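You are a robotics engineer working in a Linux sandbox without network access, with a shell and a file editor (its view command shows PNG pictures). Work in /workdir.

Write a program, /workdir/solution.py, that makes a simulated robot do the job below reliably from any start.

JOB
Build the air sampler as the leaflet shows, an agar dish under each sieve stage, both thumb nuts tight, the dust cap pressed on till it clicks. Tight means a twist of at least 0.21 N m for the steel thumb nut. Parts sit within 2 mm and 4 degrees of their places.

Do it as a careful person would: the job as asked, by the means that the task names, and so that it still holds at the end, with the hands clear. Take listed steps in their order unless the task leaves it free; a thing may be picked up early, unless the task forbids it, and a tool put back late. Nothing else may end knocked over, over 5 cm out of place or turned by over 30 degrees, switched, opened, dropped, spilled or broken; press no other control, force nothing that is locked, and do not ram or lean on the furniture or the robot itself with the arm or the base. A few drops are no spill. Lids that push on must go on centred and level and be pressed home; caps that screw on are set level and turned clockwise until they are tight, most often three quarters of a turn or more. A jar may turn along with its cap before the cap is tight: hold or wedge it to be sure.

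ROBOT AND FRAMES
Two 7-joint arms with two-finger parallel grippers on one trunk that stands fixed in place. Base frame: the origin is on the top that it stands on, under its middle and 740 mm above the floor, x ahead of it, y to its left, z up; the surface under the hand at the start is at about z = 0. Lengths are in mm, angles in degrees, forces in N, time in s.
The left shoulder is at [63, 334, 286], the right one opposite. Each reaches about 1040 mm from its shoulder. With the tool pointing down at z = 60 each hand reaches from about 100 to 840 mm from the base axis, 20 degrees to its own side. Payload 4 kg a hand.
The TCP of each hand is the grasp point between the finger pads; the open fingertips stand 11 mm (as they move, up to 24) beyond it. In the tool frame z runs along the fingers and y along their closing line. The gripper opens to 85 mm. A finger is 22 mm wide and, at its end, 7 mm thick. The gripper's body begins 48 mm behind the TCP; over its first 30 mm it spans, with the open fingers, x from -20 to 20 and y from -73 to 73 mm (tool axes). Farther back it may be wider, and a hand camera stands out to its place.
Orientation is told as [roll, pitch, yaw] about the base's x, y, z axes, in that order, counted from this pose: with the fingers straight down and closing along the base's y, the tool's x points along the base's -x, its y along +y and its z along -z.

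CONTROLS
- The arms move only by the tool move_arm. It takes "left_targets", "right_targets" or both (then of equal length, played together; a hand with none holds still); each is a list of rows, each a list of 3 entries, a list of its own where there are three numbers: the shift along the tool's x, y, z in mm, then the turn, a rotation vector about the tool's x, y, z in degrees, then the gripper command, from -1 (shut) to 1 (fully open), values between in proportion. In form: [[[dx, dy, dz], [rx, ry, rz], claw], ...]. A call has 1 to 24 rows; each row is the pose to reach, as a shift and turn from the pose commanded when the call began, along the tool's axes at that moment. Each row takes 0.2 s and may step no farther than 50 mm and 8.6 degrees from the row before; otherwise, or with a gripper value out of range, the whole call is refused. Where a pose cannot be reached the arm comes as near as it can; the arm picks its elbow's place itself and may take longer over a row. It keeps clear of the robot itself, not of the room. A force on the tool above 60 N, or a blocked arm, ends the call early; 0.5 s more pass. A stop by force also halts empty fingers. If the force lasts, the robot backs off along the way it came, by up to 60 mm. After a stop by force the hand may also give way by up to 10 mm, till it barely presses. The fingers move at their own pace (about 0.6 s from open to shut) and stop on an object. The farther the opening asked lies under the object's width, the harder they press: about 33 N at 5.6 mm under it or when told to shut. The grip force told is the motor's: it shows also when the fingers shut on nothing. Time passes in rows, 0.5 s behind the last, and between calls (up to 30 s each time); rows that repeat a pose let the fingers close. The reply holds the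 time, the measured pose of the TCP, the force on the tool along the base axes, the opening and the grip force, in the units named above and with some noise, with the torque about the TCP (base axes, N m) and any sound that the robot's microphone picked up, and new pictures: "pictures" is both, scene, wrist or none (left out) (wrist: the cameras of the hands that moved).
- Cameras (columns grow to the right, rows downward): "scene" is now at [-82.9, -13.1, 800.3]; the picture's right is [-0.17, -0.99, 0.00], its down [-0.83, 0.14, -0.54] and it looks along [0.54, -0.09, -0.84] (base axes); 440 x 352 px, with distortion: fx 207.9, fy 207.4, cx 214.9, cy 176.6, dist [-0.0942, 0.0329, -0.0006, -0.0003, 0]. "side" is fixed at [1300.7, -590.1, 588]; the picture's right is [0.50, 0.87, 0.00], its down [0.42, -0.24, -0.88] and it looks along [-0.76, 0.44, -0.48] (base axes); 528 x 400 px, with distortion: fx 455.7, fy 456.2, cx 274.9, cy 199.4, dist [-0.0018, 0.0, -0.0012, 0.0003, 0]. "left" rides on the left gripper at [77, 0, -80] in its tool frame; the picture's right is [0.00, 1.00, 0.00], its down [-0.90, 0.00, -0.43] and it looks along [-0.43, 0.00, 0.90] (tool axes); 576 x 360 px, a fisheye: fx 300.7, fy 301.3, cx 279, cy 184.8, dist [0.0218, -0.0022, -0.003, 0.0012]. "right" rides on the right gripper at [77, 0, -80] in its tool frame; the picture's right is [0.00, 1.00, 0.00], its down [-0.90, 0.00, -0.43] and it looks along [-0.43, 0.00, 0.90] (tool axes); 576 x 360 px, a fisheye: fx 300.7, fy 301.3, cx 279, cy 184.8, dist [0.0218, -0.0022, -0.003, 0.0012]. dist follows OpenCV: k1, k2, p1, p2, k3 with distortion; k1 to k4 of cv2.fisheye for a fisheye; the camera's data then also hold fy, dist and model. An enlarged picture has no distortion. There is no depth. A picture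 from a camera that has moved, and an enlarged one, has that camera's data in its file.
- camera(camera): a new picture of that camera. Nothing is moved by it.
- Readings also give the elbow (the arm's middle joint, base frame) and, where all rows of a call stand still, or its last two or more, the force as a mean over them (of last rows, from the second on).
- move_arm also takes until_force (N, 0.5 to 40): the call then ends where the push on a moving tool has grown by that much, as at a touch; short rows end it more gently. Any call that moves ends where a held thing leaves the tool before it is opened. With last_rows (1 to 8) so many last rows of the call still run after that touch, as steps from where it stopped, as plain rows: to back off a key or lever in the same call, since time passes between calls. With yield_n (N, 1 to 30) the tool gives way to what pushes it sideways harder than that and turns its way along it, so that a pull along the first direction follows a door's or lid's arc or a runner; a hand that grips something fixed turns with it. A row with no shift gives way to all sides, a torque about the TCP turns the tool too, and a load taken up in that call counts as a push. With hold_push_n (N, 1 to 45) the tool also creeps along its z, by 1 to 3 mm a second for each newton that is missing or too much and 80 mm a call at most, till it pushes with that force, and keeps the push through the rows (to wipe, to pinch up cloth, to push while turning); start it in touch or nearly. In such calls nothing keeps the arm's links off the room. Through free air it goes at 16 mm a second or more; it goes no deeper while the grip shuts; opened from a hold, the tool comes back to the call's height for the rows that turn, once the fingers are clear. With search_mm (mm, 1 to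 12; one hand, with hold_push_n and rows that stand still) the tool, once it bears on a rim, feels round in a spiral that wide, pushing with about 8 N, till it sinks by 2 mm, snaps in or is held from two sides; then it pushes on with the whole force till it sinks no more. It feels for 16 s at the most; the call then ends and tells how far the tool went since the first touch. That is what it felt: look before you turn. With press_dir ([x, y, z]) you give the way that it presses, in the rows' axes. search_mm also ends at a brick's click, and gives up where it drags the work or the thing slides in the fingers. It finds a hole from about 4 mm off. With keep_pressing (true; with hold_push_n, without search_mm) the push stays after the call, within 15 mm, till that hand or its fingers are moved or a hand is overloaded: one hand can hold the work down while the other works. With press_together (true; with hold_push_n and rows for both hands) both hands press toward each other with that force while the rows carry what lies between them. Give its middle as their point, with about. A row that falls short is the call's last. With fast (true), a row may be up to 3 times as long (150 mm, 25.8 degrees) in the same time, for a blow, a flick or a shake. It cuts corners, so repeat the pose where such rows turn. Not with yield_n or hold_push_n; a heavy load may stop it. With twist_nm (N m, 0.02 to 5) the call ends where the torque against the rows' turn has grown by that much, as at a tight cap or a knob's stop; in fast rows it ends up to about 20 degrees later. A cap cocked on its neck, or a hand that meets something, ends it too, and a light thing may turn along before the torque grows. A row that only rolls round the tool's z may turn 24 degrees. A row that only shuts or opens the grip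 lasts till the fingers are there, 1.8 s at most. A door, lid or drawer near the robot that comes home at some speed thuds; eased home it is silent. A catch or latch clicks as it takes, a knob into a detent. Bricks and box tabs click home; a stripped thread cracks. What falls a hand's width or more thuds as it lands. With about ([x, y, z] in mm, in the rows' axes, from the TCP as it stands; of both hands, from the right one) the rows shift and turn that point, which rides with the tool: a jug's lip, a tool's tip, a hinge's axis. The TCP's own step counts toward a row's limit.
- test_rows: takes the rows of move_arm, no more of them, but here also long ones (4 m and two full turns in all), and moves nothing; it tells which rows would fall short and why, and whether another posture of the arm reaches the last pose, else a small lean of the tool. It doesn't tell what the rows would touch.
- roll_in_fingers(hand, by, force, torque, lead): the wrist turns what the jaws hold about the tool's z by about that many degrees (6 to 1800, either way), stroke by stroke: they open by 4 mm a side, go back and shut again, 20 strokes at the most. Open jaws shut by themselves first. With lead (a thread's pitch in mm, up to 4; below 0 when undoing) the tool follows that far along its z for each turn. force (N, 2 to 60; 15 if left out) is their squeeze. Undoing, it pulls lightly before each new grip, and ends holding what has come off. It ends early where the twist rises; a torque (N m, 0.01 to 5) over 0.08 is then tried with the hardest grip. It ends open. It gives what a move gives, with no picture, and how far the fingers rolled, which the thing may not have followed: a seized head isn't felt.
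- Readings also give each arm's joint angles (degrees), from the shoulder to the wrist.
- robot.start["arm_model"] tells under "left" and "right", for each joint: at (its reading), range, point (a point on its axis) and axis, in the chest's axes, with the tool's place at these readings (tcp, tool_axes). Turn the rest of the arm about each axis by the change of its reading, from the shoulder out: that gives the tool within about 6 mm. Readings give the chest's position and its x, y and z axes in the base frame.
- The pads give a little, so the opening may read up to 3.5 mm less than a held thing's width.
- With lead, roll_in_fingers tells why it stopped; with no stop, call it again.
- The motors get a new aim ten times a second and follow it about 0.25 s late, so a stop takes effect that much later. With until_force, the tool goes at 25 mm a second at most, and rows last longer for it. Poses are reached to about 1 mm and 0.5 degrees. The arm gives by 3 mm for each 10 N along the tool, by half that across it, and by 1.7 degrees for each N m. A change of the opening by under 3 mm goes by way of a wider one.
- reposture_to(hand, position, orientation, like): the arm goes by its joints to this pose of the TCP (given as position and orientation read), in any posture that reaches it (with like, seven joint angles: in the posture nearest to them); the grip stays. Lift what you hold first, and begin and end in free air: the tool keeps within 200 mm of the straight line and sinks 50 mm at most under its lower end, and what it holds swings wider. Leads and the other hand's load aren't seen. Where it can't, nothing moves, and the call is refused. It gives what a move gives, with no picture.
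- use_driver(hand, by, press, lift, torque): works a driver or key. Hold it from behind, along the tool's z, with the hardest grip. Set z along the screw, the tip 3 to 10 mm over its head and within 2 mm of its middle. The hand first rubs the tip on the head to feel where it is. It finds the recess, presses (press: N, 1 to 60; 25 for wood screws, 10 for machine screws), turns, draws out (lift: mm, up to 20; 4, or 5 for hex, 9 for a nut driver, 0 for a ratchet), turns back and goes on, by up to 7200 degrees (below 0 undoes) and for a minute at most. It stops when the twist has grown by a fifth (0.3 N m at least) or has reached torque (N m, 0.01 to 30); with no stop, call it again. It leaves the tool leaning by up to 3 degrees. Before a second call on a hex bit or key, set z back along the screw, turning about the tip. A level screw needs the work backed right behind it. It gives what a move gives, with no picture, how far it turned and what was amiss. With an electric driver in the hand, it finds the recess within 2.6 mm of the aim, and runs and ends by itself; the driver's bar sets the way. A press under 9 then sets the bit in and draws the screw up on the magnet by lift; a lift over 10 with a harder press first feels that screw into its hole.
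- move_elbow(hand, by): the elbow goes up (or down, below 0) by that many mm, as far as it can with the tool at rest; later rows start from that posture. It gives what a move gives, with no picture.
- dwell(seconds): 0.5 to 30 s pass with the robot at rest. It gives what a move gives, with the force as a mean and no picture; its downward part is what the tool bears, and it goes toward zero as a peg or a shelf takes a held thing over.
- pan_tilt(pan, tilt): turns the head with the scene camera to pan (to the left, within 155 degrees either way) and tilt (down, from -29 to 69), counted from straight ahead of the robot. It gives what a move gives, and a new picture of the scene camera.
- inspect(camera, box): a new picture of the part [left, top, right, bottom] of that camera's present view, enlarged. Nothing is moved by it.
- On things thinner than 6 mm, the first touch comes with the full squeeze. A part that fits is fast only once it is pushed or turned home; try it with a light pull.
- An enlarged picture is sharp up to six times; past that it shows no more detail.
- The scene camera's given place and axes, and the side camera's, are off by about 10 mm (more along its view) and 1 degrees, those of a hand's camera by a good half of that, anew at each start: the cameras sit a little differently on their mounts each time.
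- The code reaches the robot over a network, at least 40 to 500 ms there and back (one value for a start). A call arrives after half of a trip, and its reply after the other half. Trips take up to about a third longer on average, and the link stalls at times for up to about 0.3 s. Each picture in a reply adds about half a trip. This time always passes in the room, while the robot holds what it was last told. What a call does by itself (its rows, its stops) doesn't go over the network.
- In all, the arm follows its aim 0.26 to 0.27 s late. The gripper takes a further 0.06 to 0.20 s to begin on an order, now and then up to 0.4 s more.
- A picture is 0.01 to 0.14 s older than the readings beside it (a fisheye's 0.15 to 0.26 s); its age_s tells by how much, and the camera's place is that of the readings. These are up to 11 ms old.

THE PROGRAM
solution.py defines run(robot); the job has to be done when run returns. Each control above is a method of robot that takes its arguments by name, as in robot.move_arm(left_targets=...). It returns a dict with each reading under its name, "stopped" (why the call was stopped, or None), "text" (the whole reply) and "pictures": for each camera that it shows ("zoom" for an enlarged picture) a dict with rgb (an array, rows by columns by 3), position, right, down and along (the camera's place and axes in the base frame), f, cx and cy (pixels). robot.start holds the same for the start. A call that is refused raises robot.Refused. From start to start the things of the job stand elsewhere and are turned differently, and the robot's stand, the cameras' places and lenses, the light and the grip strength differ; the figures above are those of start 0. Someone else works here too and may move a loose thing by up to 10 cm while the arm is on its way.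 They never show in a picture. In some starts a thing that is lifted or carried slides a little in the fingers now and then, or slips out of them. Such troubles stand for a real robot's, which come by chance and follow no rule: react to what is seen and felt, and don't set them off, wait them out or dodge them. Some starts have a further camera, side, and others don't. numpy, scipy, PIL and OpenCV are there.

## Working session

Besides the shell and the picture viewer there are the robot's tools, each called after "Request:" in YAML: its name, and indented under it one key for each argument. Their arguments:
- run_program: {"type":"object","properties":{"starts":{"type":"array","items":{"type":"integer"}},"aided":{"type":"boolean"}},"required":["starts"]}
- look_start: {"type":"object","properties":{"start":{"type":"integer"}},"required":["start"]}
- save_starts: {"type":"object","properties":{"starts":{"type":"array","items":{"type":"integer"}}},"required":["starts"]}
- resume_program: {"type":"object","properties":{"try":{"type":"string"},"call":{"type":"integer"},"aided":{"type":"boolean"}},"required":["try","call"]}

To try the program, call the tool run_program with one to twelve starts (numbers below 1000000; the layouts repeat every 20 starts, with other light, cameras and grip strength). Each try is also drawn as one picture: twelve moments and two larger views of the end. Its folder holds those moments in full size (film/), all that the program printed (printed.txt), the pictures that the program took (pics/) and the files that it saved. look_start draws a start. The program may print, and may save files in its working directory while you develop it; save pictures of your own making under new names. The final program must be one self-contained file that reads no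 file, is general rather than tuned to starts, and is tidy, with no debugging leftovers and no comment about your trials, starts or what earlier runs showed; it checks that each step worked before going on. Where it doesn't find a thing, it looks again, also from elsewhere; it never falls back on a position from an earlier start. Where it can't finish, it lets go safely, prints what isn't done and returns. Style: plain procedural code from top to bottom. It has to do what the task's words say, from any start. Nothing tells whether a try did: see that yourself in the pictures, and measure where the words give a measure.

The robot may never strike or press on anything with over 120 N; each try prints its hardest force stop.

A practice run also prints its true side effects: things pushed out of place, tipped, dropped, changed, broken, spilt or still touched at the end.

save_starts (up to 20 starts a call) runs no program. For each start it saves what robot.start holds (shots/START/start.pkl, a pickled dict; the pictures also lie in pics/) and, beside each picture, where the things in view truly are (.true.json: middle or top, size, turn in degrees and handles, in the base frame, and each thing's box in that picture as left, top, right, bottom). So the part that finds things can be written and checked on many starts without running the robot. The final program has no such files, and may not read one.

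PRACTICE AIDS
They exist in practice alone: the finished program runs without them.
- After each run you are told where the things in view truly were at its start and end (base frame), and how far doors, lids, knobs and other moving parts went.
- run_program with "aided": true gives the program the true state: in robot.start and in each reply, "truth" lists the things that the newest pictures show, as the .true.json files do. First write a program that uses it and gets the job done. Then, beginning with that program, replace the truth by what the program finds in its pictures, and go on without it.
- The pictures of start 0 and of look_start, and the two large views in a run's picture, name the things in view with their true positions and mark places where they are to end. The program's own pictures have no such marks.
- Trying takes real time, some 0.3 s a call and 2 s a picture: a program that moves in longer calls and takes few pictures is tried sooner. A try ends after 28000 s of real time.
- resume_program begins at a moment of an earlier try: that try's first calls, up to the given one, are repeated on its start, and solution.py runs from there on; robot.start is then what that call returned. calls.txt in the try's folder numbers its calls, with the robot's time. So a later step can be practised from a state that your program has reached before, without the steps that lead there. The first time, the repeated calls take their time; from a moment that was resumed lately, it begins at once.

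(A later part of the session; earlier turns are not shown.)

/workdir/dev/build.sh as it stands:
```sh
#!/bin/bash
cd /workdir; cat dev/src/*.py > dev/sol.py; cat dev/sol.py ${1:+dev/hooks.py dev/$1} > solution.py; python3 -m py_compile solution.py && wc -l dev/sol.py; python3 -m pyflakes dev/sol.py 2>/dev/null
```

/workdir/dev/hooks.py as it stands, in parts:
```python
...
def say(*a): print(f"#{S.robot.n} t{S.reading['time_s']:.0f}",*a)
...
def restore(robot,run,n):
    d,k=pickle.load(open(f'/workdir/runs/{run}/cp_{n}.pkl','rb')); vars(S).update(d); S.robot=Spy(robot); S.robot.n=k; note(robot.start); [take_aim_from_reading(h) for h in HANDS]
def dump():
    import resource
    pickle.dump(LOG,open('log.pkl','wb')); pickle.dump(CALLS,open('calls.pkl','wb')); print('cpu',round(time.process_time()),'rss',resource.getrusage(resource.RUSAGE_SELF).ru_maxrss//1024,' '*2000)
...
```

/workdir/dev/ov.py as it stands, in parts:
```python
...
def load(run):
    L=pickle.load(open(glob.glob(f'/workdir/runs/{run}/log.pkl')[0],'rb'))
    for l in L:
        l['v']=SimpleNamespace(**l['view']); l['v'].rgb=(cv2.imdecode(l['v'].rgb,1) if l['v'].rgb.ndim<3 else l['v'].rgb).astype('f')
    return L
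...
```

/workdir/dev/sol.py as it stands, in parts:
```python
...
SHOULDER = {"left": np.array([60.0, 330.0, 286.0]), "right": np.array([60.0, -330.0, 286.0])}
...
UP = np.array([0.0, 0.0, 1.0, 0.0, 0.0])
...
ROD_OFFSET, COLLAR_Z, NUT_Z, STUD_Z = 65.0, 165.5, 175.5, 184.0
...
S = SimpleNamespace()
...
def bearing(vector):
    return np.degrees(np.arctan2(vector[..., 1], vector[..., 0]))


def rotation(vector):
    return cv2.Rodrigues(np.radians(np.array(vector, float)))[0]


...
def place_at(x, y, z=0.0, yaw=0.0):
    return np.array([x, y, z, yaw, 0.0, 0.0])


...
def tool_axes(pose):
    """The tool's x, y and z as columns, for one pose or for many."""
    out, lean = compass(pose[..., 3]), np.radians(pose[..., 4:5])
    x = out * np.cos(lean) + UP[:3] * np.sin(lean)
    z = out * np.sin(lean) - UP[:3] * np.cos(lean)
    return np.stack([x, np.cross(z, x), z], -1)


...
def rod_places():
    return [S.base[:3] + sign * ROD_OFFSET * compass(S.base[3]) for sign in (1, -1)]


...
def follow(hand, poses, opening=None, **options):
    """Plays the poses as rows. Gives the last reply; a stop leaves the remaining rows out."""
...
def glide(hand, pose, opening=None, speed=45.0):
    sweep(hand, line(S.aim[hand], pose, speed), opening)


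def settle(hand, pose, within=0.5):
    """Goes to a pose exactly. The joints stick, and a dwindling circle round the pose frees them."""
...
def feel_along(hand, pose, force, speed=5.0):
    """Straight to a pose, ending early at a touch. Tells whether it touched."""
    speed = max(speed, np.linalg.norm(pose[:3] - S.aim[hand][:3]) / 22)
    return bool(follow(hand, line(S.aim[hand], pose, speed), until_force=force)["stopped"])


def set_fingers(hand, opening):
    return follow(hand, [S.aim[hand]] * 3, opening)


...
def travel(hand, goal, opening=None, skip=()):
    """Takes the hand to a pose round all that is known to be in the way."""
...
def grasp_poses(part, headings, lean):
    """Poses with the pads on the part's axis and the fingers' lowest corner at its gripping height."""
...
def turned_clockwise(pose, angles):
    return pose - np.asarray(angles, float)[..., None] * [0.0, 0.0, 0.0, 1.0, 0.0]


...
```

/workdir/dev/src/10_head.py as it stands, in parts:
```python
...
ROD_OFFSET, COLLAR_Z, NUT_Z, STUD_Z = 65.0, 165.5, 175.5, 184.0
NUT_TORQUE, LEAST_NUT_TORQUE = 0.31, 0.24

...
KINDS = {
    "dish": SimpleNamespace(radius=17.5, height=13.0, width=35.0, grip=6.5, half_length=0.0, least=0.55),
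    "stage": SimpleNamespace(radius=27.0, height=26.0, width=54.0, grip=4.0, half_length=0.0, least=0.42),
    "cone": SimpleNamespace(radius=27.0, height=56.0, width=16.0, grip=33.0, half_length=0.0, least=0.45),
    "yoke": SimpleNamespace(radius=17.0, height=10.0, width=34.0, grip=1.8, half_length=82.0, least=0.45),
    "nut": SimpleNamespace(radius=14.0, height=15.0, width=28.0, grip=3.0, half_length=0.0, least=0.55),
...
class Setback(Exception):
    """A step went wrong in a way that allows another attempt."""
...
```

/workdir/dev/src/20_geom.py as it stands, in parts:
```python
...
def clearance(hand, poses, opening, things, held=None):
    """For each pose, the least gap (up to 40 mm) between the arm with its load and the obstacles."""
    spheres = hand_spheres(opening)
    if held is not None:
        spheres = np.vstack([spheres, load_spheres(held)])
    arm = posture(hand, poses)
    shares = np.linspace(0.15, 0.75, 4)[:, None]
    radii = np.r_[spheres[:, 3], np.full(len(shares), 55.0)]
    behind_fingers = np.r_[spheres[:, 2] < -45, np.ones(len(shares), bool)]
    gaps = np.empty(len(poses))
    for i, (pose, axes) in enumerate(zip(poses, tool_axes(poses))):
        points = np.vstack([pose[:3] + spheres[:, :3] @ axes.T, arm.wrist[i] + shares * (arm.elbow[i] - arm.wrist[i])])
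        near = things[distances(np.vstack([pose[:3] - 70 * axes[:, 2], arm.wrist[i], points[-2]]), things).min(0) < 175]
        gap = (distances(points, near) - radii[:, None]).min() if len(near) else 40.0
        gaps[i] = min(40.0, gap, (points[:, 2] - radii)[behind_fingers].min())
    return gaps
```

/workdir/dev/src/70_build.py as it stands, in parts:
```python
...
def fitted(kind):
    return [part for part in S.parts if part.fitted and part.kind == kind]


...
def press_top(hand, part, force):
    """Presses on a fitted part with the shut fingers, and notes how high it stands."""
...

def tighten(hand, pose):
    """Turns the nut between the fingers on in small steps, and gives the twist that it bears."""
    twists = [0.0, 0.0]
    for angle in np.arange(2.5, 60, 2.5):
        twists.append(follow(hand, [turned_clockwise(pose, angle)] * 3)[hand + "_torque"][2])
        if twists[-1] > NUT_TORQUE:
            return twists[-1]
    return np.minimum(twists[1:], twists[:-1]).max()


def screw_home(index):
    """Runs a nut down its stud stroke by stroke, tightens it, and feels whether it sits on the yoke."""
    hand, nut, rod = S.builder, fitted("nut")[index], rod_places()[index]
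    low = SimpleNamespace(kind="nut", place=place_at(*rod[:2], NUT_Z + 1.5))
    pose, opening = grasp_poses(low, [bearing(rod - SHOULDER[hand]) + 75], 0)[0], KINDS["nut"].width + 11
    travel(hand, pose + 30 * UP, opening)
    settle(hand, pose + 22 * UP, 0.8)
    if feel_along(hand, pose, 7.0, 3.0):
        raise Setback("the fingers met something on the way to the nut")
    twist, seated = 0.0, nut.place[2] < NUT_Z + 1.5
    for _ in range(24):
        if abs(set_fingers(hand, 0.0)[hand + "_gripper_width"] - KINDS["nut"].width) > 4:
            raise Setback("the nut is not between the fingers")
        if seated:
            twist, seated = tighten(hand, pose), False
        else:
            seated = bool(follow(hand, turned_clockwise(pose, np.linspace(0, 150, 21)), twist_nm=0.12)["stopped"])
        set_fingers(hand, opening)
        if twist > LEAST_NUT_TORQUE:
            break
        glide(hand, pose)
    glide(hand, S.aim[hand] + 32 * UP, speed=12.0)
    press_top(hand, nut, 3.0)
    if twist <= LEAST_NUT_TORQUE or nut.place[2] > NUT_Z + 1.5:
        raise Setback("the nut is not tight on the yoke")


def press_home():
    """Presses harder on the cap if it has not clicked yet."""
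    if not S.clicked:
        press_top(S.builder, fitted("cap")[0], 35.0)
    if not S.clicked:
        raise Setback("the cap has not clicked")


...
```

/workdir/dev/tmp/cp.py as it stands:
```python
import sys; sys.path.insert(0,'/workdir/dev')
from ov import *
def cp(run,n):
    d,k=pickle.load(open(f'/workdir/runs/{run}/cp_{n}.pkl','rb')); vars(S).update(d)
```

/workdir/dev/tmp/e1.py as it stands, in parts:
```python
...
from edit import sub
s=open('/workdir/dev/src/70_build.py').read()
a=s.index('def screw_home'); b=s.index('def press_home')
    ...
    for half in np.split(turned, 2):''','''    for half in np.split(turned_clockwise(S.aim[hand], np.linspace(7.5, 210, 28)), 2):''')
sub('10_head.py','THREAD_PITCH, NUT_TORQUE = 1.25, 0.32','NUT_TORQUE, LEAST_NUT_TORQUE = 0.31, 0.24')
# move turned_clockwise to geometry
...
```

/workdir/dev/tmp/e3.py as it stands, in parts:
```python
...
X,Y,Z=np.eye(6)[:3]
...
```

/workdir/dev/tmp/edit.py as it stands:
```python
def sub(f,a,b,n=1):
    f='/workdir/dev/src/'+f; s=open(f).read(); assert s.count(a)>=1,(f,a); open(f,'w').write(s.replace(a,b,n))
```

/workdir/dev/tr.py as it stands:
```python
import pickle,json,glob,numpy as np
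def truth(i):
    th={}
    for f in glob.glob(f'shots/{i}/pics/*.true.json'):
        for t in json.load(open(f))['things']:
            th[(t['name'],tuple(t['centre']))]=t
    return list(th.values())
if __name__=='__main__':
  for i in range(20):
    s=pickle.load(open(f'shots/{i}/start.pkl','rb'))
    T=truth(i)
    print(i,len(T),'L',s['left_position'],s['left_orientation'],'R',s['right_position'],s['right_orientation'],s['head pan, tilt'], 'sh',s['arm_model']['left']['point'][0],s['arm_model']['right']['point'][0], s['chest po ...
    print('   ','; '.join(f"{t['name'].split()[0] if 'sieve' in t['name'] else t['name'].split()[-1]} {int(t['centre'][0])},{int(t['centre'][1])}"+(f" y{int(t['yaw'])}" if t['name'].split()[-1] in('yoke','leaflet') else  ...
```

```bash
cd /workdir/dev; for d in ../runs/026_*; do echo; echo $d; grep -E "^#.* X " $d/printed.txt | sed -E 's/^#[0-9]+ t[0-9]+ X //'; done
```

```text
../runs/026_start43
start (171.0, 8.0) [  -0.1    -0.5     9.13 -138.53   -0.3 ]
free 7.5 0.03 (171.0, 8.0)
free 7.5 0.07 (171.0, 8.0)
free 7.5 0.11 (171.0, 8.0)
free 2.5 0.16 (171.0, 8.0)
free 2.5 0.18 (171.0, 8.0)
free 1 0.12 (171.0, 8.0)
free 1 0.2 (171.0, 8.0)
steps [0.13, 0.14, 0.12, 0.13, 0.11, 0.1, 0.09, 0.12, 0.13, 0.16, 0.13, 0.14, 0.18, 0.16, 0.2, 0.17, 0.12, 0.17, 0.14, 0.15, 0.09, 0.11, 0.01, 0.14, 0.17, 0.18, 0.14, 0.17, 0.14, 0.11] (171.0, 8.0)
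steps [0.09, 0.12, 0.07, 0.13, 0.14, 0.09, 0.1, 0.11, 0.14, 0.17, 0.16, 0.18, 0.18, 0.14, 0.11, 0.18, 0.13, 0.19, 0.13, 0.15, 0.11, 0.06, 0.09, 0.14, 0.06, 0.2, 0.17, 0.17, 0.16, 0.17] (171.0, 8.0)
twist 0.3 False 72.0 (171.0, 8.0)
twist 0.35 False 72.0 (171.0, 8.0)
twist 0.4 False 72.0 (171.0, 8.0)
twist 0.45 False 72.0 (171.0, 8.0)
push (171.0, 8.0)
push (171.0, 8.0)
```

```bash
cd /workdir/dev; cat > t_9.py <<'EOF'
def run(robot):
    try:
        restore(robot,'018_start39',361); hand=S.builder
        rod=rod_places()[0]; G=23.5
        low = SimpleNamespace(kind="nut", place=place_at(*rod[:2], NUT_Z + 1.5))
        pose, opening = grasp_poses(low, [bearing(rod - SHOULDER[hand]) + 75], 0)[0], 39.
        travel(hand, pose + 30 * UP, opening); settle(hand, pose + 22 * UP, 0.8); feel_along(hand, pose, 7.0, 3.0)
        def yaw():
            S.robot.camera(camera=hand); T=[t for t in S.robot.truth if 'nut' in t['name']]
            if not T: return None
            t=min(T,key=lambda t:np.linalg.norm(np.array(t['centre'])[:2]-rod[:2])); return t['yaw']
        for k in range(20):
            set_fingers(hand,G)
            seated=follow(hand, turned_clockwise(pose, np.linspace(0, 150, 21)), twist_nm=0.10)["stopped"]
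            set_fingers(hand,opening); glide(hand,pose)
            if seated: break
        say('X seated',k,yaw())
        for k in range(4):
            set_fingers(hand,G); r=follow(hand,turned_clockwise(pose,np.linspace(0,150,21))); say('X free',yaw(),r[hand+'_gripper_force']); set_fingers(hand,opening); glide(hand,pose)
        plain=tool_axes
        for dz,roll,lean in ((0,0,0),(-3,0,0),(7,0,0),(0,0,10),(0,2.5,0),(0,5,0),(5,5,0)):
            globals()['tool_axes']=lambda p: plain(p)@rotation([roll,0,0])
            p=pose+dz*UP+[0,0,0,0,lean]
            def at(a):
                q=turned_clockwise(p,a); ax=tool_axes(q); c=np.r_[rod[:2],186.]; d=(c[2]-q[2])/ax[2,2]; q[:2]=c[:2]-d*ax[:2,2]; return q
            glide(hand,at(0.)); set_fingers(hand,G); L=[]; X=[]
            for a in np.arange(3,63,3.):
                r=follow(hand,[at(a)]); L.append(r[hand+'_torque'][2]); X.append(np.hypot(*r[hand+'_torque'][:2]))
            say('X steps',dz,roll,lean,'mean',np.mean(L).round(3),np.array(L),'xy',np.mean(X).round(2),np.std(X).round(2),r[hand+'_gripper_force'],yaw()); set_fingers(hand,opening); glide(hand,at(0.))
    except Exception: traceback.print_exc(file=__import__('sys').stdout)
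    say('END'); dump()
EOF
./build.sh t_9.py
```

```text
1699 dev/sol.py
```

Request:
resume_program:
  try: "018_start39"
  call: 361
  aided: true

```text
start 39: the program ran to its end; ended at 1432 s after 260 calls; force stops 0; side effects: none; picture: runs/027_start39/film.png
truly, at the start (base frame, mm): agar dish middle [734.0, -51.0, 7.0], turned -42.0 degrees; blue sieve stage middle [183.0, -209.0, 13.0], turned 81.0 degrees; agar dish middle [739.0, -357.0, 7.0], turned 148.0 degrees; green sieve stage middle [95.0, -233.0, 13.0], turned 111.0 degrees; agar dish middle [548.0, -300.0, 7.0], turned 129.0 degrees; yellow sieve stage middle [247.0, 22.0, 13.0], turned 18.0 degrees; agar dish middle [758.0, -279.0, 7.0], turned 159.0 degrees; orange sieve stage middle [216.0, -379.0, 13.0], turned 80.0 degrees; agar dish middle [416.0, -357.0, 7.0], turned 107.0 degrees; red sieve stage middle [285.0, -139.0, 13.0], turned -149.0 degrees; inlet cone middle [532.0, -53.0, 28.0], turned -38.0 degrees; black yoke middle [646.0, -180.0, 5.0], turned 25.0 degrees; steel thumb nut middle [656.0, -283.0, 8.0], turned 68.0 degrees; steel thumb nut middle [812.0, -64.0, 8.0], turned -128.0 degrees; white dust cap middle [859.0, -267.0, 8.0], turned 59.0 degrees; sampler leaflet middle [524.0, 185.0, 133.0], turned -8.0 degrees
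truly, at the end (base frame, mm): blue sieve stage middle [450.0, -185.0, 43.0], turned 83.0 degrees; green sieve stage middle [450.0, -185.0, 64.0], turned 97.0 degrees; yellow sieve stage middle [450.0, -185.0, 85.0], turned -2.0 degrees; orange sieve stage middle [450.0, -185.0, 106.0], turned 138.0 degrees; red sieve stage middle [450.0, -185.0, 127.0], turned -149.0 degrees; inlet cone middle [450.0, -185.0, 163.0], turned -29.0 degrees; black yoke middle [451.0, -185.0, 171.0], turned 0.0 degrees; steel thumb nut middle [515.0, -185.0, 183.0], turned 166.0 degrees; steel thumb nut middle [385.0, -185.0, 190.0], turned 126.0 degrees; white dust cap middle [859.0, -267.0, 8.0], turned 59.0 degrees; sampler leaflet middle [524.0, 185.0, 133.0], turned -8.0 degrees
0.05  0.03 -0.06  0.07  0.14  0.14  0.14  0.15  0.11  0.01  0.06  0.03 -0.03  0.11] xy 0.17 0.03 16.3 167.0
#594 t1399 X steps 0 5 0 mean 0.11 [ 0.14  0.17  0.22  0.17  0.15  0.1   0.09  0.02  0.01  0.08  0.12  0.21  0.16  0.17  0.13  0.11  0.02  0.09 -0.01  0.04] xy 0.23 0.04 20.0 166.0
#619 t1427 X steps 5 5 0 mean 0.09 [ 0.11  0.21  0.18  0.13  0.11  0.1   0.08  0.   -0.03  0.01  0.1   0.19  0.18  0.15  0.11  0.12  0.04  0.07 -0.06  0.  ] xy 0.08 0.04 16.4 166.0
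#621 t1432 END
cpu 3 rss 102
```

```bash
cd /workdir/dev; for d in ../runs/027_*; do echo; echo $d; grep -E "^#.* X |rror" $d/printed.txt | sed -E 's/^#[0-9]+ t[0-9]+ X //; s/ +/ /g'; done
```

```text
../runs/027_start39
seated 13 178.0
free 172.0 19.3
free 172.0 18.8
free 171.0 17.9
free 170.0 17.3
steps 0 0 0 mean 0.104 [ 0.16 0.17 0.08 0.12 0.1 0.05 0.04 0. 0.14 0.18 0.22 0.2 0.11 0.12 0.08 0.03 0.06 -0.01 0.09 0.13] xy 0.05 0.02 15.8 169.0
steps -3 0 0 mean 0.103 [0.17 0.14 0.1 0.13 0.13 0.09 0.02 0.02 0.03 0.15 0.15 0.15 0.14 0.15 0.13 0.06 0.04 0.04 0.07 0.14] xy 0.05 0.03 15.3 168.0
steps 7 0 0 mean 0.048 [ 0.18 0.16 0.12 0.08 0.1 0.07 0.04 0. 0. 0.07 0.02 -0.02 0.03 0.02 0.05 0. -0.01 0.04 0.01 0. ] xy 0.05 0.03 0.2 168.0
steps 0 0 10 mean 0.09 [ 0.25 0.15 0.14 0.13 0.09 0.07 0.03 0. -0.01 0.1 0.19 0.16 0.11 0.09 0.1 0.1 0.04 0.01 -0.02 0.07] xy 0.08 0.04 16.9 167.0
steps 0 2.5 0 mean 0.094 [ 0.16 0.17 0.19 0.19 0.12 0.11 0.05 0.03 -0.06 0.07 0.14 0.14 0.14 0.15 0.11 0.01 0.06 0.03 -0.03 0.11] xy 0.17 0.03 16.3 167.0
steps 0 5 0 mean 0.11 [ 0.14 0.17 0.22 0.17 0.15 0.1 0.09 0.02 0.01 0.08 0.12 0.21 0.16 0.17 0.13 0.11 0.02 0.09 -0.01 0.04] xy 0.23 0.04 20.0 166.0
steps 5 5 0 mean 0.09 [ 0.11 0.21 0.18 0.13 0.11 0.1 0.08 0. -0.03 0.01 0.1 0.19 0.18 0.15 0.11 0.12 0.04 0.07 -0.06 0. ] xy 0.08 0.04 16.4 166.0
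```

```bash
cd /workdir/dev; cat tmp/calls.py; python3 tmp/calls.py 025_start22 284 300 j | cut -c1-260; grep -E "^ +#(298|299|349|361|369|370) " ../runs/025_start22/printed.txt | cut -c1-60; python3 - <<'EOF'
import pickle
C=pickle.load(open('/workdir/runs/025_start22/calls.pkl','rb'))
for n,k,a,o in C:
    if n in (298,299,349,361,370): print(n,o['stopped'],o['left_elbow'],o['left_joint angles'])
EOF
```

```text
import pickle,sys,numpy as np
np.set_printoptions(suppress=True,linewidth=220,precision=1)
C=pickle.load(open(f'/workdir/runs/{sys.argv[1]}/calls.pkl','rb'))
a,b=int(sys.argv[2]),int(sys.argv[3])
for n,k,arg,o in C:
    if a<=n<=b and k!='inspect':
        h=arg.get('hand') or ('left' if 'left_targets' in arg else 'right')
        rows=arg.get(h+'_targets')
        print(n,k[:5],h[0],(len(rows),np.array(rows[-1][0]),np.array(rows[-1][1]),round(rows[-1][2],2)) if rows else '',{x[:6]:y for x,y in arg.items() if 'targets' not in x and x!='hand'} or '',(o['stopped'] or '')[:30],o[h+'_position'],o[h+'_orientation'],'F',o[h+'_contact_force'],o[h+'_gripper_width'],*( [o[h+'_joint angles']] if len(sys.argv)>4 else []))
284 move_ r (24, array([-574.4,  193.2, -518.2]), array([ 41. , -10.5, -61. ]), 1.0)   [84.3, -105.3, 345.8] [0.0, 28.1, -136.7] F [-0.2, 0.3, 0.3] 85.3 [104.5, -22.7, -10.2, 122.3, 23.7, 71.9, -76.7]
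285 move_ r (5, array([-72.4, -23.3, -38.1]), array([  7.4,  -2.7, -14.9]), 1.0)   [9.0, -143.3, 344.2] [-0.2, 25.1, -120.2] F [-0.2, 0.5, -0.9] 85.3 [112.8, -26.4, -17.0, 122.1, 16.4, 74.4, -72.1]
287 move_ r (21, array([-194. ,  287.9,  -90.8]), array([-43.6,  -5.3, 147.6]), 1.0)   [149.5, -473.7, 344.0] [-0.2, 7.8, 86.3] F [0.0, -0.7, -0.3] 85.3 [46.9, -44.3, 29.4, 118.8, 27.9, 103.8, -112.9]
288 move_ r (14, array([-38.9, 198.3,   0.1]), array([-4.9, -6.9, 71.1]), 1.0)   [-43.8, -422.1, 338.2] [0.1, -0.1, 15.2] F [0.5, 0.2, -0.1] 85.3 [-61.8, -37.4, 29.5, 119.1, 17.4, 94.4, -77.5]
289 move_ r  {'by': 47.73708468767518}  [-43.6, -422.3, 338.2] [0.1, -0.1, 15.3] F [0.7, 0.2, 0.5] 85.3 [-111.4, -26.2, 13.4, 118.7, 5.9, 87.0, -41.6]
291 move_ r (21, array([-247.6, -200.6,  -81.4]), array([  -0.,    0., -115.]), 1.0)   [248.1, -552.1, 419.9] [0.1, 0.0, 129.7] F [-0.7, 0.7, -0.8] 85.3 [-65.5, -2.7, -14.5, 88.4, -0.6, 94.3, 0.7]
292 move_ l (14, array([305. ,  82.7,  73.4]), array([-0.3, 25.1,  1. ]), 1.0)   [617.3, 106.9, 348.5] [0.2, 25.0, 165.1] F [-0.3, 0.5, 0.4] 85.2 [10.3, 23.8, -20.7, 75.6, 15.9, 58.0, -18.3]
294 move_ l (11, array([-207. ,   86.9, -100. ]), array([ -4.7, -12.9,  14.3]), 1.0)   [373.0, 80.6, 350.1] [0.2, 12.0, 150.1] F [0.1, -0.4, -0.3] 85.2 [13.8, 5.0, -28.3, 95.3, 4.9, 68.6, -13.1]
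296 move_ l (16, array([ 375.6, -235.3,  114.1]), array([ 13.3,  27.4, -27.2]), 1.0)   [828.5, 89.6, 316.9] [-0.2, 40.1, 179.6] F [0.6, 0.0, 0.4] 85.2 [19.1, 46.8, -9.8, 47.5, 28.6, 51.1, -34.3]
298 move_ l (23, array([-518.5,   23.4, -472. ]), array([-83.8,  -4.3, 129. ]), 1.0)  stopped in row 21 (left hand): [233.8, -44.3, 344.1] [-1.0, 28.7, 56.5] F [-0.4, -0.2, -0.2] 85.2 [-13.6, 28.1, -86.0, 97.7, 5.9, 62.1, 53.9]
299 move_ l (13, array([-35.1, 182.5, -22.4]), array([-26.5,  -3. ,  50.5]), 1.0)  stopped in row 10 (left hand): [122.8, 47.5, 344.1] [-0.2, 24.5, 15.6] F [-0.6, -1.1, -0.2] 85.2 [-13.7, 32.9, -103.0, 102.7, 8.6, 78.4, 73.6]
300 move_ l (19, array([ 40. , -21.9,  24.3]), array([  22.1,  -17.5, -102.6]), 1.0)   [86.5, 12.6, 338.7] [0.2, -0.1, 120.3] F [0.8, 0.6, 0.7] 85.2 [23.7, 6.4, -66.6, 98.0, 5.7, 79.5, -31.5]
   #298 t1082.5 move_arm {} stop: stopped in row 21 (left ha
   #299 t1085.5 move_arm {} stop: stopped in row 10 (left ha
   #349 t1279.6 move_arm {} stop: stopped in row 13 (left ha
   #361 t1319.5 move_arm {} stop: stopped in row 11 (left ha
   #369 t1347.8 move_arm {} stop: stopped in row 20 (left ha
   #370 t1350.1 move_arm {} stop: stopped in row 7 (left han
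298 stopped in row 21 (left hand): the arm was blocked (upper arm on something outside); the commanded pose is now the measured one [245.2, 382.3, 659.9] [-13.6, 28.1, -86.0, 97.7, 5.9, 62.1, 53.9]
299 stopped in row 10 (left hand): the arm was blocked (forearm on something outside); the commanded pose is now the measured one [274.1, 396.9, 641.6] [-13.7, 32.9, -103.0, 102.7, 8.6, 78.4, 73.6]
349 stopped in row 13 (left hand): the arm was blocked (upper arm on something outside); the commanded pose is now the measured one [94.1, 388.3, 701.6] [-48.0, 9.6, -110.0, 102.8, 11.6, 78.5, -38.9]
361 stopped in row 11 (left hand): the arm was blocked; the commanded pose is now the measured one [189.2, 382.1, 686.5] [-19.0, 20.0, -49.4, 80.6, 26.2, 70.8, -36.8]
370 stopped in row 7 (left hand): the arm was blocked; the commanded pose is now the measured one [212.8, 399.7, 672.4] [-20.1, 24.1, -92.9, 102.0, -1.5, 73.1, 79.2]
```

```bash
cd /workdir/dev; sed -n 1,400p ../runs/025_start22/printed.txt | grep -n -v -E "settle|until_force" | sed -n 14,75p | cut -c1-170; cat tmp/q6.py
```

```text
14:#41 t150 stock right [866.   6.] 125 16 missing 
15:#43 t156 locate yoke True [865.13   6.15   0.     2.95] sup 0.7 true- [ 0.87 -1.15  0.    0.05]
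18:#47 t164 picked [-11.89   0.    25.72] w 33.9 f 21.8
19:   #50 t180.5 move_elbow {'hand': 'right', 'by': 102.00996874453153} stop:  p [351.9, -26.6, 44.5] F [0.5, 0.1, -1.1] T [-0.01, 0.02, -0.03] w 33.9 
21:#54 t191 APPROACH yoke right [351. -24.  25. 106.   0.] open 50 skew 0 merit 37.4
22:#55 t191 stock right [351. -24.] 125 16 missing 
23:#57 t196 locate yoke True [348.48 -22.04   0.   106.67] sup 0.61 true- [ 0.52 -0.96  0.    0.33]
26:#61 t205 picked [ 0.2  0.  25.8] w 34.0 f 22.8
27:#64 t212 load [-2.27 -0.54 26.83] up [-0.2  0.1] sup 0.68 true- [ 0.88 -0.93  0.73 -0.36]
30:#67 t226 lowered True off [ 0.34  0.11 -0.53] seat [ 549.29 -184.76  165.5 ]
31:#70 t229 locate yoke True [ 549.71 -184.58  165.5    -0.17] sup 0.64 true- [ 1.29 -0.42  0.5   0.17]
32:#70 t229 CHECKPOINT yoke
33:#71 t234 APPROACH nut right [ 648. -353.   27.    0.    0.] open 44 skew 0 merit 40.9
34:#72 t234 stock right [ 648. -353.] 125 16 missing 
35:#74 t240 locate nut True [ 647.58 -353.4     0.      0.  ] sup 0.72 true- [ 0.42 -0.6   0.5   0.  ]
38:#78 t248 picked [-0.08  0.   27.8 ] w 27.2 f 22.9
39:#81 t256 load [ 1.07 -0.43 27.8 ] up [-0.1  0.1] sup 0.62 true- [ 0.88 -0.07  0.3   0.  ]
42:   #85 t268.8 move_arm {'hold_push_n': 4.0, 'twist_nm': 0.15} stop:  p [614.7, -185.1, 210.8] F [-1.5, -2.7, 2.2] T [-0.03, 0.07, 0.07] w 27.2 
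43:   #86 t272.5 move_arm {'hold_push_n': 4.0, 'twist_nm': 0.15} stop:  p [614.9, -185.0, 210.5] F [-1.6, -1.7, 2.3] T [-0.03, 0.09, -0.01] w 27.2 
45:#87 t276 thread True off [ 0.94 -1.28  7.2 ]
46:#89 t280 CHECKPOINT nut
47:#90 t285 APPROACH nut right [ 790. -254.   28.   10.    8.] open 44 skew 0 merit 40.7
48:#91 t285 stock right [ 790. -254.] 125 16 missing 
49:#93 t290 locate nut True [ 788.84 -254.55    0.      0.  ] sup 0.62 true- [ 1.16 -0.45  0.5   0.  ]
52:#97 t299 picked [-4.71  0.   28.52] w 27.3 f 22.3
54:#103 t318 APPROACH nut right [401. -76.  27.  40.   0.] open 44 skew 0 merit 40.8
55:#104 t318 stock right [401. -76.] 125 16 missing 
56:#106 t324 locate nut True [400.11 -74.55   0.     0.  ] sup 0.65 true- [ 0.89 -0.45  0.5   0.  ]
59:#110 t332 picked [-0.15  0.   27.1 ] w 27.3 f 23.1
60:   #111 TRUTH NEW steel thumb nut [302.0, -214.0, 31.0] tilt 169
61:   #111 t336.1 move_arm {} stop: stopped in row 14 (right hand): the held thing left the tool; the commanded p [301.6, -201.2, 224.2] F [0.7, 0.3, 1.0] T [0.02, -0.04,
62:the nut has slipped out of the fingers
63:#111 t336 CHECKPOINT RECOVER
64:#115 t348 FALLEN nut guess [ 345. -154.  196.] found None true- None
65:#119 t364 FALLEN nut guess [ 345. -154.  196.] found None true- None
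66:#121 t372 stock right [ 345. -154.] 150 15 missing ['nut']
67:#123 t378 stock right [ 345. -154.] 290 15 missing ['nut']
68:#125 t386 stock right [680. -90.] 290 15 missing ['nut']
69:#127 t393 stock right [360. -90.] 290 15 missing ['blue']
70:#129 t400 stock right [ 680. -400.] 290 15 missing ['blue']
71:#131 t408 stock right [ 360. -400.] 290 15 missing ['blue']
72:#133 t416 stock right [980. -90.] 290 15 missing ['blue']
73:#135 t422 stock right [ 980. -400.] 290 15 missing ['blue']
74:#138 t433 stock right [ 40. -90.] 290 16 missing []
75:#139 t443 APPROACH nut right [ 298. -218.   27.   30.    0.] open 44 skew 0 merit 40.7
76:#140 t443 stock right [ 298. -218.] 125 16 missing 
77:#142 t449 stock right [ 298. -218.] 150 16 missing ['nut']
78:#144 t456 stock right [ 298. -218.] 290 16 missing ['nut']
79:the nut is not where it was
80:#144 t456 CHECKPOINT RECOVER
81:#146 t464 stock right [680. -90.] 290 16 missing ['nut']
82:#148 t472 stock right [360. -90.] 290 16 missing ['nut']
83:#150 t480 stock right [ 680. -400.] 290 16 missing ['nut']
84:#152 t488 stock right [ 360. -400.] 290 16 missing ['nut']
85:#154 t496 stock right [980. -90.] 290 16 missing ['nut']
86:#156 t504 stock right [ 980. -400.] 290 16 missing ['nut']
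87:#159 t515 stock right [ 40. -90.] 290 16 missing ['nut']
88:#162 t526 stock right [  40. -400.] 290 16 missing ['nut']
89:#175 t570 calib left 5 [ 1.96 -4.12 -7.84  0.27 -0.27 -0.39  0.17] [ 549.75 -184.69    0.04    0.06]
90:#177 t578 stock left [680.  90.] 290 16 missing ['nut']
91:#179 t586 stock left [360.  90.] 290 17 missing ['nut']
92:#181 t594 stock left [980.  90.] 290 17 missing ['nut']
from cp import *
from multiprocessing import Pool
cv2.setNumThreads(1)
D=pickle.load(open('dev/tmp/strays.pkl','rb'))
P=[(a,b) for a,b in zip(D,D[1:]) if a['t']['centre']==b['t']['centre'] and a['run']==b['run'] and a['radius']==(150 if a['stray']=='yoke' else 70) and b['radius']==70]
def job(i):
    l,m=P[i]; vars(S).update(l['S']); S.parts=l['parts']; v=l['v']; S.mount[v.camera]=l['mount']
    name=l['stray']; kind='stage' if name in COLOURS else name; c=np.array(l['t']['centre']); rng=np.random.default_rng(i)
    part=SimpleNamespace(kind=kind,name=name,place=np.r_[c[:2]+rng.uniform(-20,20,2),min(l['guess'][2],c[2]+30),0,0,0])
    t=time.process_time(); p=fallen_in([v,m['v']],part,60); t=time.process_time()-t
    f=lambda p:f"{(placed(KINDS[kind].height/2*UP[:3],p)-c).round().astype(int)} t{np.hypot(*p[4:]):.0f} s{support(v,kind,p):.2f} {support(m['v'],kind,p):.2f}"
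    return f"{i} {l['run'][9:]} {name} tilt{l['t']['tilt']} z{c[2]} {t:.0f}s: "+(f(p) if p is not None else 'None')
if __name__=='__main__':
    for r in Pool(2).map(job,range(len(P))): print(r.replace('  ',' '))
```

```bash
cd /workdir/runs; for d in 0*_start*; do grep -H -B2 -A2 -E "held thing left|has slipped out|hangs by" $d/printed.txt 2>/dev/null | grep -v EMUL | grep -E "held thing left|TRUTH NEW" | sed -E 's/\/printed.txt//; s/ +/ /g; s/move_arm.*stop: stopped in//; s/the held thing left the tool; the commanded p//; s/ F \[.*//' | cut -c1-130; done | head -70
```

```text
014_start15: #146 t562.6  row 18 (right hand):  [496.8, -325.2, 45.4]
015_start22- #356 TRUTH NEW steel thumb nut [752.0, -265.0, 8.0] tilt 0
015_start22: #356 t938.7  row 8 (right hand):  [572.4, -311.2, 56.5]
015_start23- #64 TRUTH NEW blue sieve stage [285.0, -340.0, 13.0] tilt 0
015_start23: #64 t172.3  row 8 (right hand):  [438.8, -348.5, 57.0]
015_start23: #187 t455.5  row 5 (right hand):  [306.4, -146.3, 54.7]
015_start38: #237 t675.9  row 18 (left hand):  [185.4, -50.6, 160.6]
017_start22: #140 t407.8  row 4 (right hand):  [618.3, -188.2, 229.2]
017_start25- #62 TRUTH NEW agar dish [378.0, -91.0, 7.0] tilt 180
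017_start25- #62 TRUTH NEW agar dish [439.0, -78.0, 7.0] tilt 0
017_start25- #90 TRUTH NEW blue sieve stage [433.0, -105.0, 13.0] tilt 180
017_start25- #90 TRUTH NEW agar dish [448.0, -55.0, 7.0] tilt 0
017_start25- #112 TRUTH NEW agar dish [335.0, -186.0, 42.0] tilt 180
017_start27- #95 TRUTH NEW agar dish [266.0, 125.0, 7.0] tilt 0
017_start27- #107 TRUTH NEW agar dish [100.0, -40.0, 18.0] tilt 91
017_start27- #171 TRUTH NEW blue sieve stage [303.0, 104.0, 13.0] tilt 0
017_start27- #220 TRUTH NEW green sieve stage [354.0, -172.0, 13.0] tilt 0
017_start27- #235 TRUTH NEW green sieve stage [294.0, -71.0, 13.0] tilt 0
017_start27- #266 TRUTH NEW agar dish [264.0, 242.0, 7.0] tilt 0
017_start27- #294 TRUTH NEW yellow sieve stage [293.0, 48.0, 13.0] tilt 0
017_start27- #324 TRUTH NEW agar dish [263.0, 26.0, 7.0] tilt 0
017_start27- #402 TRUTH NEW orange sieve stage [323.0, -75.0, 13.0] tilt 0
017_start27- #521 TRUTH NEW red sieve stage [177.0, 51.0, 129.0] tilt 12
017_start27- #548 TRUTH NEW red sieve stage [289.0, -29.0, 13.0] tilt 0
017_start27- #602 TRUTH NEW inlet cone [313.0, 9.0, 28.0] tilt 0
017_start27- #615 TRUTH NEW inlet cone [269.0, 56.0, 18.0] tilt 114
017_start29- #101 TRUTH NEW blue sieve stage [558.0, -184.0, 45.0] tilt 10
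017_start29- #149 TRUTH NEW agar dish [575.0, -71.0, 7.0] tilt 0
017_start29- #191 TRUTH NEW green sieve stage [405.0, -183.0, 13.0] tilt 0
017_start29- #235 TRUTH NEW agar dish [449.0, -69.0, 18.0] tilt 90
017_start29: #235 t714.0  row 14 (right hand):  [398.5, -75.2, 81.6]
017_start29- #310 TRUTH NEW agar dish [558.0, -310.0, 7.0] tilt 0
017_start29- #323 TRUTH NEW agar dish [575.0, -281.0, 7.0] tilt 0
017_start29- #403 TRUTH NEW agar dish [416.0, -75.0, 7.0] tilt 0
017_start29- #403 TRUTH NEW agar dish [452.0, -71.0, 18.0] tilt 90
017_start29- #431 TRUTH NEW agar dish [389.0, 114.0, 7.0] tilt 180
017_start29- #431 TRUTH NEW red sieve stage [474.0, -31.0, 13.0] tilt 180
017_start29- #447 TRUTH NEW inlet cone [361.0, -278.0, 28.0] tilt 0
017_start29- #559 TRUTH NEW inlet cone [311.0, -7.0, 28.0] tilt 0
017_start29: #559 t1714.1  row 14 (right hand):  [272.0, -0.2, 96.0]
017_start30- #49 TRUTH NEW agar dish [542.0, -45.0, 7.0] tilt 180
017_start30- #84 TRUTH NEW blue sieve stage [418.0, -106.0, 13.0] tilt 0
017_start30- #146 TRUTH NEW agar dish [518.0, -299.0, 7.0] tilt 0
017_start30- #199 TRUTH NEW agar dish [378.0, -228.0, 15.0] tilt 180
017_start30- #246 TRUTH NEW agar dish [534.0, -16.0, 7.0] tilt 180
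017_start30- #246 TRUTH NEW green sieve stage [520.0, -109.0, 14.0] tilt 178
017_start30- #277 TRUTH NEW agar dish [469.0, -253.0, 10.0] tilt 14
017_start30- #346 TRUTH NEW yellow sieve stage [452.0, -188.0, 66.0] tilt 6
017_start30- #374 TRUTH NEW yellow sieve stage [465.0, -84.0, 13.0] tilt 180
017_start30- #419 TRUTH NEW agar dish [414.0, -98.0, 7.0] tilt 0
017_start30- #480 TRUTH NEW agar dish [451.0, -183.0, 71.0] tilt 180
017_start32- #57 TRUTH NEW agar dish [551.0, -183.0, 40.0] tilt 11
017_start32- #88 TRUTH NEW agar dish [640.0, -378.0, 7.0] tilt 180
017_start32- #119 TRUTH NEW blue sieve stage [481.0, -149.0, 21.0] tilt 180
017_start32- #142 TRUTH NEW agar dish [511.0, -331.0, 7.0] tilt 180
017_start32- #160 TRUTH NEW green sieve stage [828.0, -151.0, 27.0] tilt 90
017_start32- #160 TRUTH NEW agar dish [800.0, -200.0, 7.0] tilt 0
017_start32- #161 TRUTH NEW green sieve stage [1080.0, -46.0, 27.0] tilt 90
017_start32- #162 TRUTH NEW green sieve stage [1175.0, -10.0, 12.0] tilt 116
017_start32- #191 TRUTH NEW agar dish [283.0, -16.0, 7.0] tilt 0
017_start32- #204 TRUTH NEW agar dish [443.0, -79.0, 7.0] tilt 0
017_start32- #246 TRUTH NEW yellow sieve stage [337.0, 13.0, 13.0] tilt 0
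017_start32- #261 TRUTH NEW yellow sieve stage [539.0, -68.0, 13.0] tilt 0
017_start32- #365 TRUTH NEW orange sieve stage [552.0, -37.0, 13.0] tilt 0
017_start32- #381 TRUTH NEW orange sieve stage [564.0, -92.0, 21.0] tilt 18
017_start32- #427 TRUTH NEW agar dish [510.0, -4.0, 7.0] tilt 180
017_start32- #443 TRUTH NEW agar dish [504.0, -340.0, 7.0] tilt 180
017_start32- #443 TRUTH NEW red sieve stage [508.0, -287.0, 13.0] tilt 180
017_start32- #459 TRUTH NEW inlet cone [608.0, -277.0, 28.0] tilt 0
017_start32- #506 TRUTH NEW blue sieve stage [477.0, -147.0, 21.0] tilt 180
```

```bash
cd /workdir/dev; cat ov.py | head -40; cat tmp/cp.py; python3 - <<'EOF'
import pickle,cv2,numpy as np
L=pickle.load(open('/workdir/runs/025_start22/log.pkl','rb'))
ims=[cv2.imdecode(l['view']['rgb'],1)[...,::-1] for l in L if l['n'] in (113,115,117,119)]
print([(l['n'],l['why']) for l in L if 110<l['n']<122],[i.shape for i in ims])
ims=[cv2.resize(i,(480,480)) for i in ims]
cv2.imwrite('/workdir/dev/tmp/v.png',np.hstack(ims))
EOF
```

```text
import sys,os,pickle,time,glob; os.chdir('/workdir'); sys.path[:0]=['/workdir/dev']
from sol import *
import sol
np.set_printoptions(suppress=True,linewidth=200,precision=2)
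S.mount={c:np.zeros(7) for c in('left','right','scene')}
def load(run):
    L=pickle.load(open(glob.glob(f'/workdir/runs/{run}/log.pkl')[0],'rb'))
    for l in L:
        l['v']=SimpleNamespace(**l['view']); l['v'].rgb=(cv2.imdecode(l['v'].rgb,1) if l['v'].rgb.ndim<3 else l['v'].rgb).astype('f')
    return L
def draw(v,items,size=576,tag=''):
    k=size/v.rgb.shape[1]; im=cv2.resize(v.rgb[:,:,::-1].astype('u1'),None,fx=k,fy=k,interpolation=cv2.INTER_CUBIC if k>1 else cv2.INTER_AREA)
    for kind,place in items:
        px=outline_in(v,kind,place).pixels
        for p in px[::2]: cv2.circle(im,tuple(int(a) for a in ((p+.5)*k-.5)*16),12,(255,0,255),-1,cv2.LINE_AA,4)
    cv2.putText(im,tag,(3,14),0,0.5,(0,0,255),1); return im
def sheet(ims,cols):
    h=max(i.shape[0] for i in ims); w=max(i.shape[1] for i in ims); M=np.zeros((h*-(-len(ims)//cols),w*cols,3),'u1')
    for k,im in enumerate(ims): M[k//cols*h:k//cols*h+im.shape[0],k%cols*w:k%cols*w+im.shape[1]]=im
    if os.path.exists('/workdir/dev/a.png'): os.remove('/workdir/dev/a.png')
    cv2.imwrite('/workdir/dev/a.png',M)
def old_views(run='004_start0'):
    V={}
    for l in pickle.load(open(f'/workdir/runs/{run}/log.pkl','rb')):
        k=l.get('pic')
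        if k is None: continue
        u,_,w=np.linalg.svd(np.array([k['right'],k['down'],k['along']]).T)
        V[l['tag']]=SimpleNamespace(camera='right',rgb=np.asarray(k['rgb']).astype('f'),f=k['f'],position=np.array(k['position']),axes=u@w,middle=np.array([k['cx'],k['cy']]),tool=l['pose'],opening=85.)
    return V
if os.path.exists('/workdir/dev/a.png'): os.remove('/workdir/dev/a.png')
from tr import truth
def centre_on(v,z):
    d=v.axes@np.r_[(np.array(v.rgb.shape[1::-1])/2-v.middle)/v.f,1]; return v.position+d*(z-v.position[2])/d[2]
import sys; sys.path.insert(0,'/workdir/dev')
from ov import *
def cp(run,n):
    d,k=pickle.load(open(f'/workdir/runs/{run}/cp_{n}.pkl','rb')); vars(S).update(d)
[(113, 'find_stray'), (115, 'find_stray'), (117, 'find_stray'), (119, 'find_stray'), (121, 'take_stock')] [(576, 576, 3), (576, 576, 3), (576, 576, 3), (576, 576, 3)]
```

View /workdir/dev/tmp/v.png

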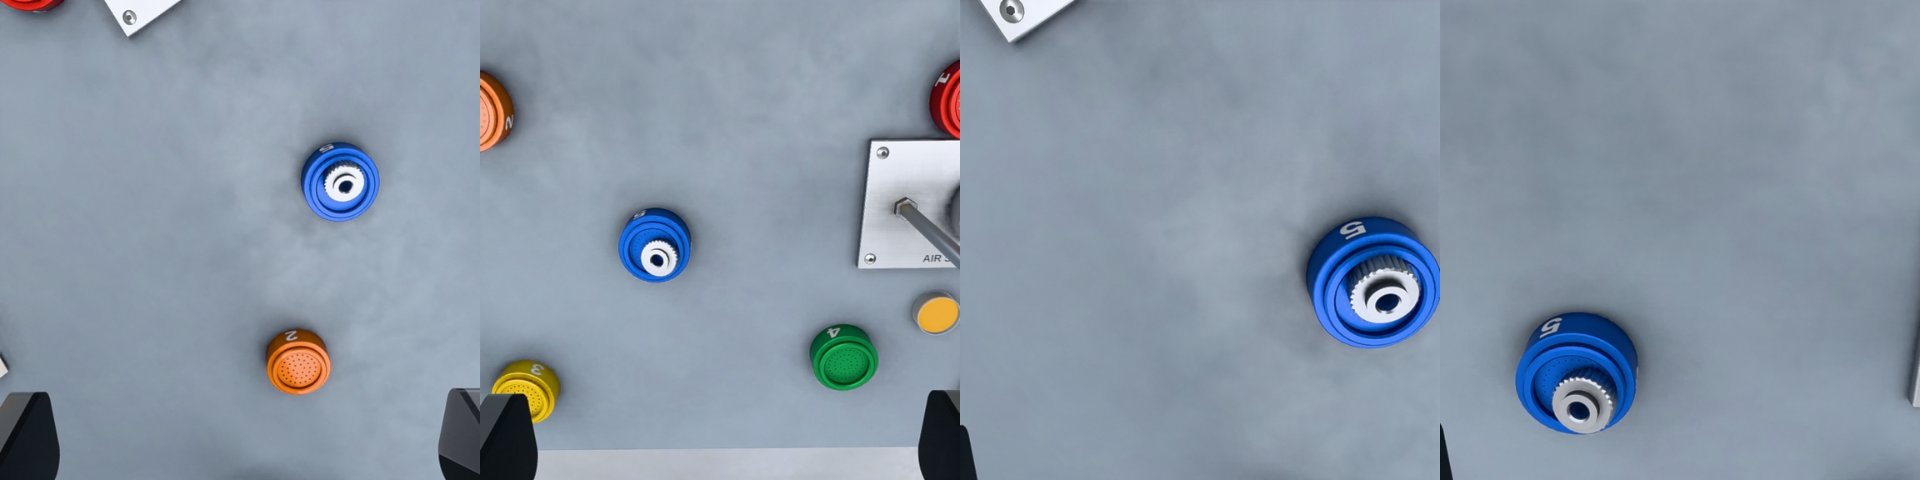

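```bash
cd /workdir/dev; cat > tmp/e2.py <<'EOF'
import sys; sys.path.insert(0,'/workdir/dev/tmp')
from edit import sub
s=open('/workdir/dev/src/70_build.py').read()
a=s.index('def tighten'); b=s.index('def press_home')
new='''def tighten(hand, pose):
    """Turns the nut between the fingers on in small steps, and gives the greatest twist that it bore."""
    twist = 0.0
    for angle in np.arange(3.0, 61, 3):
        twist = max(twist, follow(hand, [turned_clockwise(pose, angle)] * 2)[hand + "_torque"][2])
        if twist > FIRM_TWIST:
            break
    return twist


def screw_home(index):
    """Runs a nut down its stud stroke by stroke, tightens it, and feels whether it sits on the yoke.

    Fingers that slip on the knurl before the twist is firm still take the nut a little farther with each stroke.
    """
    hand, nut, rod = S.builder, fitted("nut")[index], rod_places()[index]
    low = SimpleNamespace(kind="nut", place=place_at(*rod[:2], NUT_Z + 1.5))
    pose, opening = grasp_poses(low, [bearing(rod - SHOULDER[hand]) + 75], 0)[0], KINDS["nut"].width + 11
    travel(hand, pose + 30 * UP, opening)
    settle(hand, pose + 22 * UP, 0.8)
    if feel_along(hand, pose, 7.0, 3.0):
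        raise Setback("the fingers met something on the way to the nut")
    twists, seated = [0.0], nut.place[2] < NUT_Z + 1.5
    for stroke in range(30):
        glide(hand, pose)
        if abs(set_fingers(hand, 0.0)[hand + "_gripper_width"] - KINDS["nut"].width) > 4:
            raise Setback("the nut is not between the fingers")
        if seated:
            twists.append(tighten(hand, pose))
            seated = twists[-1] > SEATED_TWIST
        else:
            reply = follow(hand, turned_clockwise(pose, np.linspace(0, 150, 21)), twist_nm=SEATED_TWIST)
            seated = bool(reply["stopped"]) or stroke > 14
        set_fingers(hand, opening)
        if max(twists) > FIRM_TWIST or sum(twist > TIGHT_TWIST for twist in twists) >= 5:
            break
    glide(hand, S.aim[hand] + 32 * UP, speed=12.0)
    press_top(hand, nut, 3.0)
    if max(twists) <= TIGHT_TWIST or nut.place[2] > NUT_Z + 1.5:
        raise Setback("the nut is not tight on the yoke")


'''
open('/workdir/dev/src/70_build.py','w').write(s[:a]+new+s[b:])
sub('10_head.py','NUT_TORQUE, LEAST_NUT_TORQUE = 0.31, 0.24','SEATED_TWIST, TIGHT_TWIST, FIRM_TWIST = 0.1, 0.21, 0.33')
# elbow in the clearance check
sub('20_geom.py','shares = np.linspace(0.15, 0.75, 4)[:, None]','shares = np.linspace(0.2, 1.0, 5)[:, None]')
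sub('20_geom.py','arm.wrist[i], points[-2]])','arm.wrist[i], points[-3], points[-1]])')
EOF
python3 tmp/e2.py; cat tmp/q7.py tmp/q8.py tmp/q9.py
```

```text
from cp import *
from scipy.spatial.transform import Rotation
import sys
for d in sorted(glob.glob('runs/018_*')):
    C=pickle.load(open(d+'/calls.pkl','rb')); out=[]; 
    for h in HANDS:
        J=[];E=[];N=[]
        for n,k,a,o in C:
            if k=='inspect' or not(a.get('hand')==h or h+'_targets' in a): continue
            S.reading=o; p=measured_pose(h); arm=posture(h,p)
            J.append(o[h+'_joint angles']); E.append(np.linalg.norm(arm.elbow-o[h+'_elbow'])); N.append((n,k[:6],p.round(),arm.joints.round()))
        J=np.array(J);E=np.array(E)
        if len(J)>3:
            out.append(f"{h} n{len(J)} |j3| med {np.median(abs(J[:,2])):.0f} max {abs(J[:,2]).max():.0f} >80: {(abs(J[:,2])>80).sum()} elbow off med {np.median(E):.0f} max {E.max():.0f} >150: {(E>150).sum()}")
            if d.endswith('47') and h=='right':
                big=np.flatnonzero(abs(J[:,2])>80); i0=[i for i in big if i-1 not in big]
                print('flips at',[N[i][0] for i in i0])
                for i in range(i0[-1]-7,i0[-1]+3): print(N[i],J[i].round(),E[i].round())
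    print(d[9:],' | '.join(out))
import pickle; st=pickle.load(open(glob.glob('shots/*/start.pkl')[0],'rb')); print([j['range'] for j in st['arm_model']['right']['joints']] if 'joints' in st['arm_model']['right'] else st['arm_model']['right'])
from cp import *
def show(run,n,name):
    cp(run,n); print(run,S.builder,S.base[:4],{h:S.aim[h].round() for h in HANDS},[(p.name,*p.place[:2].round()) for p in loose_parts()])
    for part in [p for p in loose_parts() if p.name==name]:
        print(part.name,part.place[:2])
        for i,g in zip(range(9),grasp_choices(part)):
            keep=dict(S.aim); other=[h for h in HANDS if h!=g.hand][0]; S.aim[other]=rest_pose(other)
            t=time.time(); goal=backed_off(g.pose,LOOK_BACK); path=plan_route(g.hand,goal,85.); 
            print(' ',g.hand,g.pose.round(),g.opening,round(g.merit),'gap85',clearance(g.hand,goal[None],85.,obstacles(g.hand)).round(),'route',None if path is None else len(path),round(time.time()-t,1)); S.aim=keep
show('018_start53',230,'green'); show('018_start58',322,'nut')
cp('018_start58',334); print(S.aim,S.held['right'].origin,S.bench); print(list(zip(range(5),free_spots('right'))))
from cp import *
def why(hand,part,lean,extra=16):
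    kind=KINDS[part.kind]; things=obstacles(hand,[part],True); R=[]
    for pose in grasp_poses(part,np.arange(0.,360,10),lean):
        way=np.array([backed_off(pose,d) for d in (0,20,45,LOOK_BACK)]+[pose+45*UP]); arm=posture(hand,way)
        if not arm.good.all(): continue
        g=clearance(hand,way,kind.width+extra,things); R.append((g.min(),pose,way[g.argmin()],g.argmin()))
    R.sort(key=lambda r:-r[0])
    for g,pose,w,k in R[:2]:
        each=[clearance(hand,w[None],kind.width+extra,t[None])[0] for t in things]; o=np.argsort(each)[:2]
        print(hand,lean,'head',pose[3],'gap',round(g,1),'at',k,[(things[i][[0,1,5,6,7]].round().tolist(),round(each[i])) for i in o])
cp('018_start53',230); part=[p for p in loose_parts() if p.name=='green'][0]
for lean in (0,8,-8,16,-16,24): why('left',part,lean,8)
for lean in (-16,-24,-32,24,40): why('right',part,lean,8)
cp('018_start58',322); part=[p for p in loose_parts() if p.name=='nut'][0]
for lean in (0,8,-8,16,-16,24): why('left',part,lean,8)
for lean in (0,8,-8,16,-16): why('right',part,lean,8)
cp('018_start58',334); S.aim['left']=rest_pose('left')
for spot,h in list(zip(range(1),free_spots('right'))):
    goal=carry_pose(S.held['right'],h[0]+16*UP[:3],h[1]); print(goal,clearance('right',np.array([S.aim['right'],goal]),28,obstacles('right'),S.held['right']),posture('right',np.array([S.aim['right']+z*UP for z in (0,40,80,120,160,200)])).passable, plan_route('right',goal,28) is None)
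```

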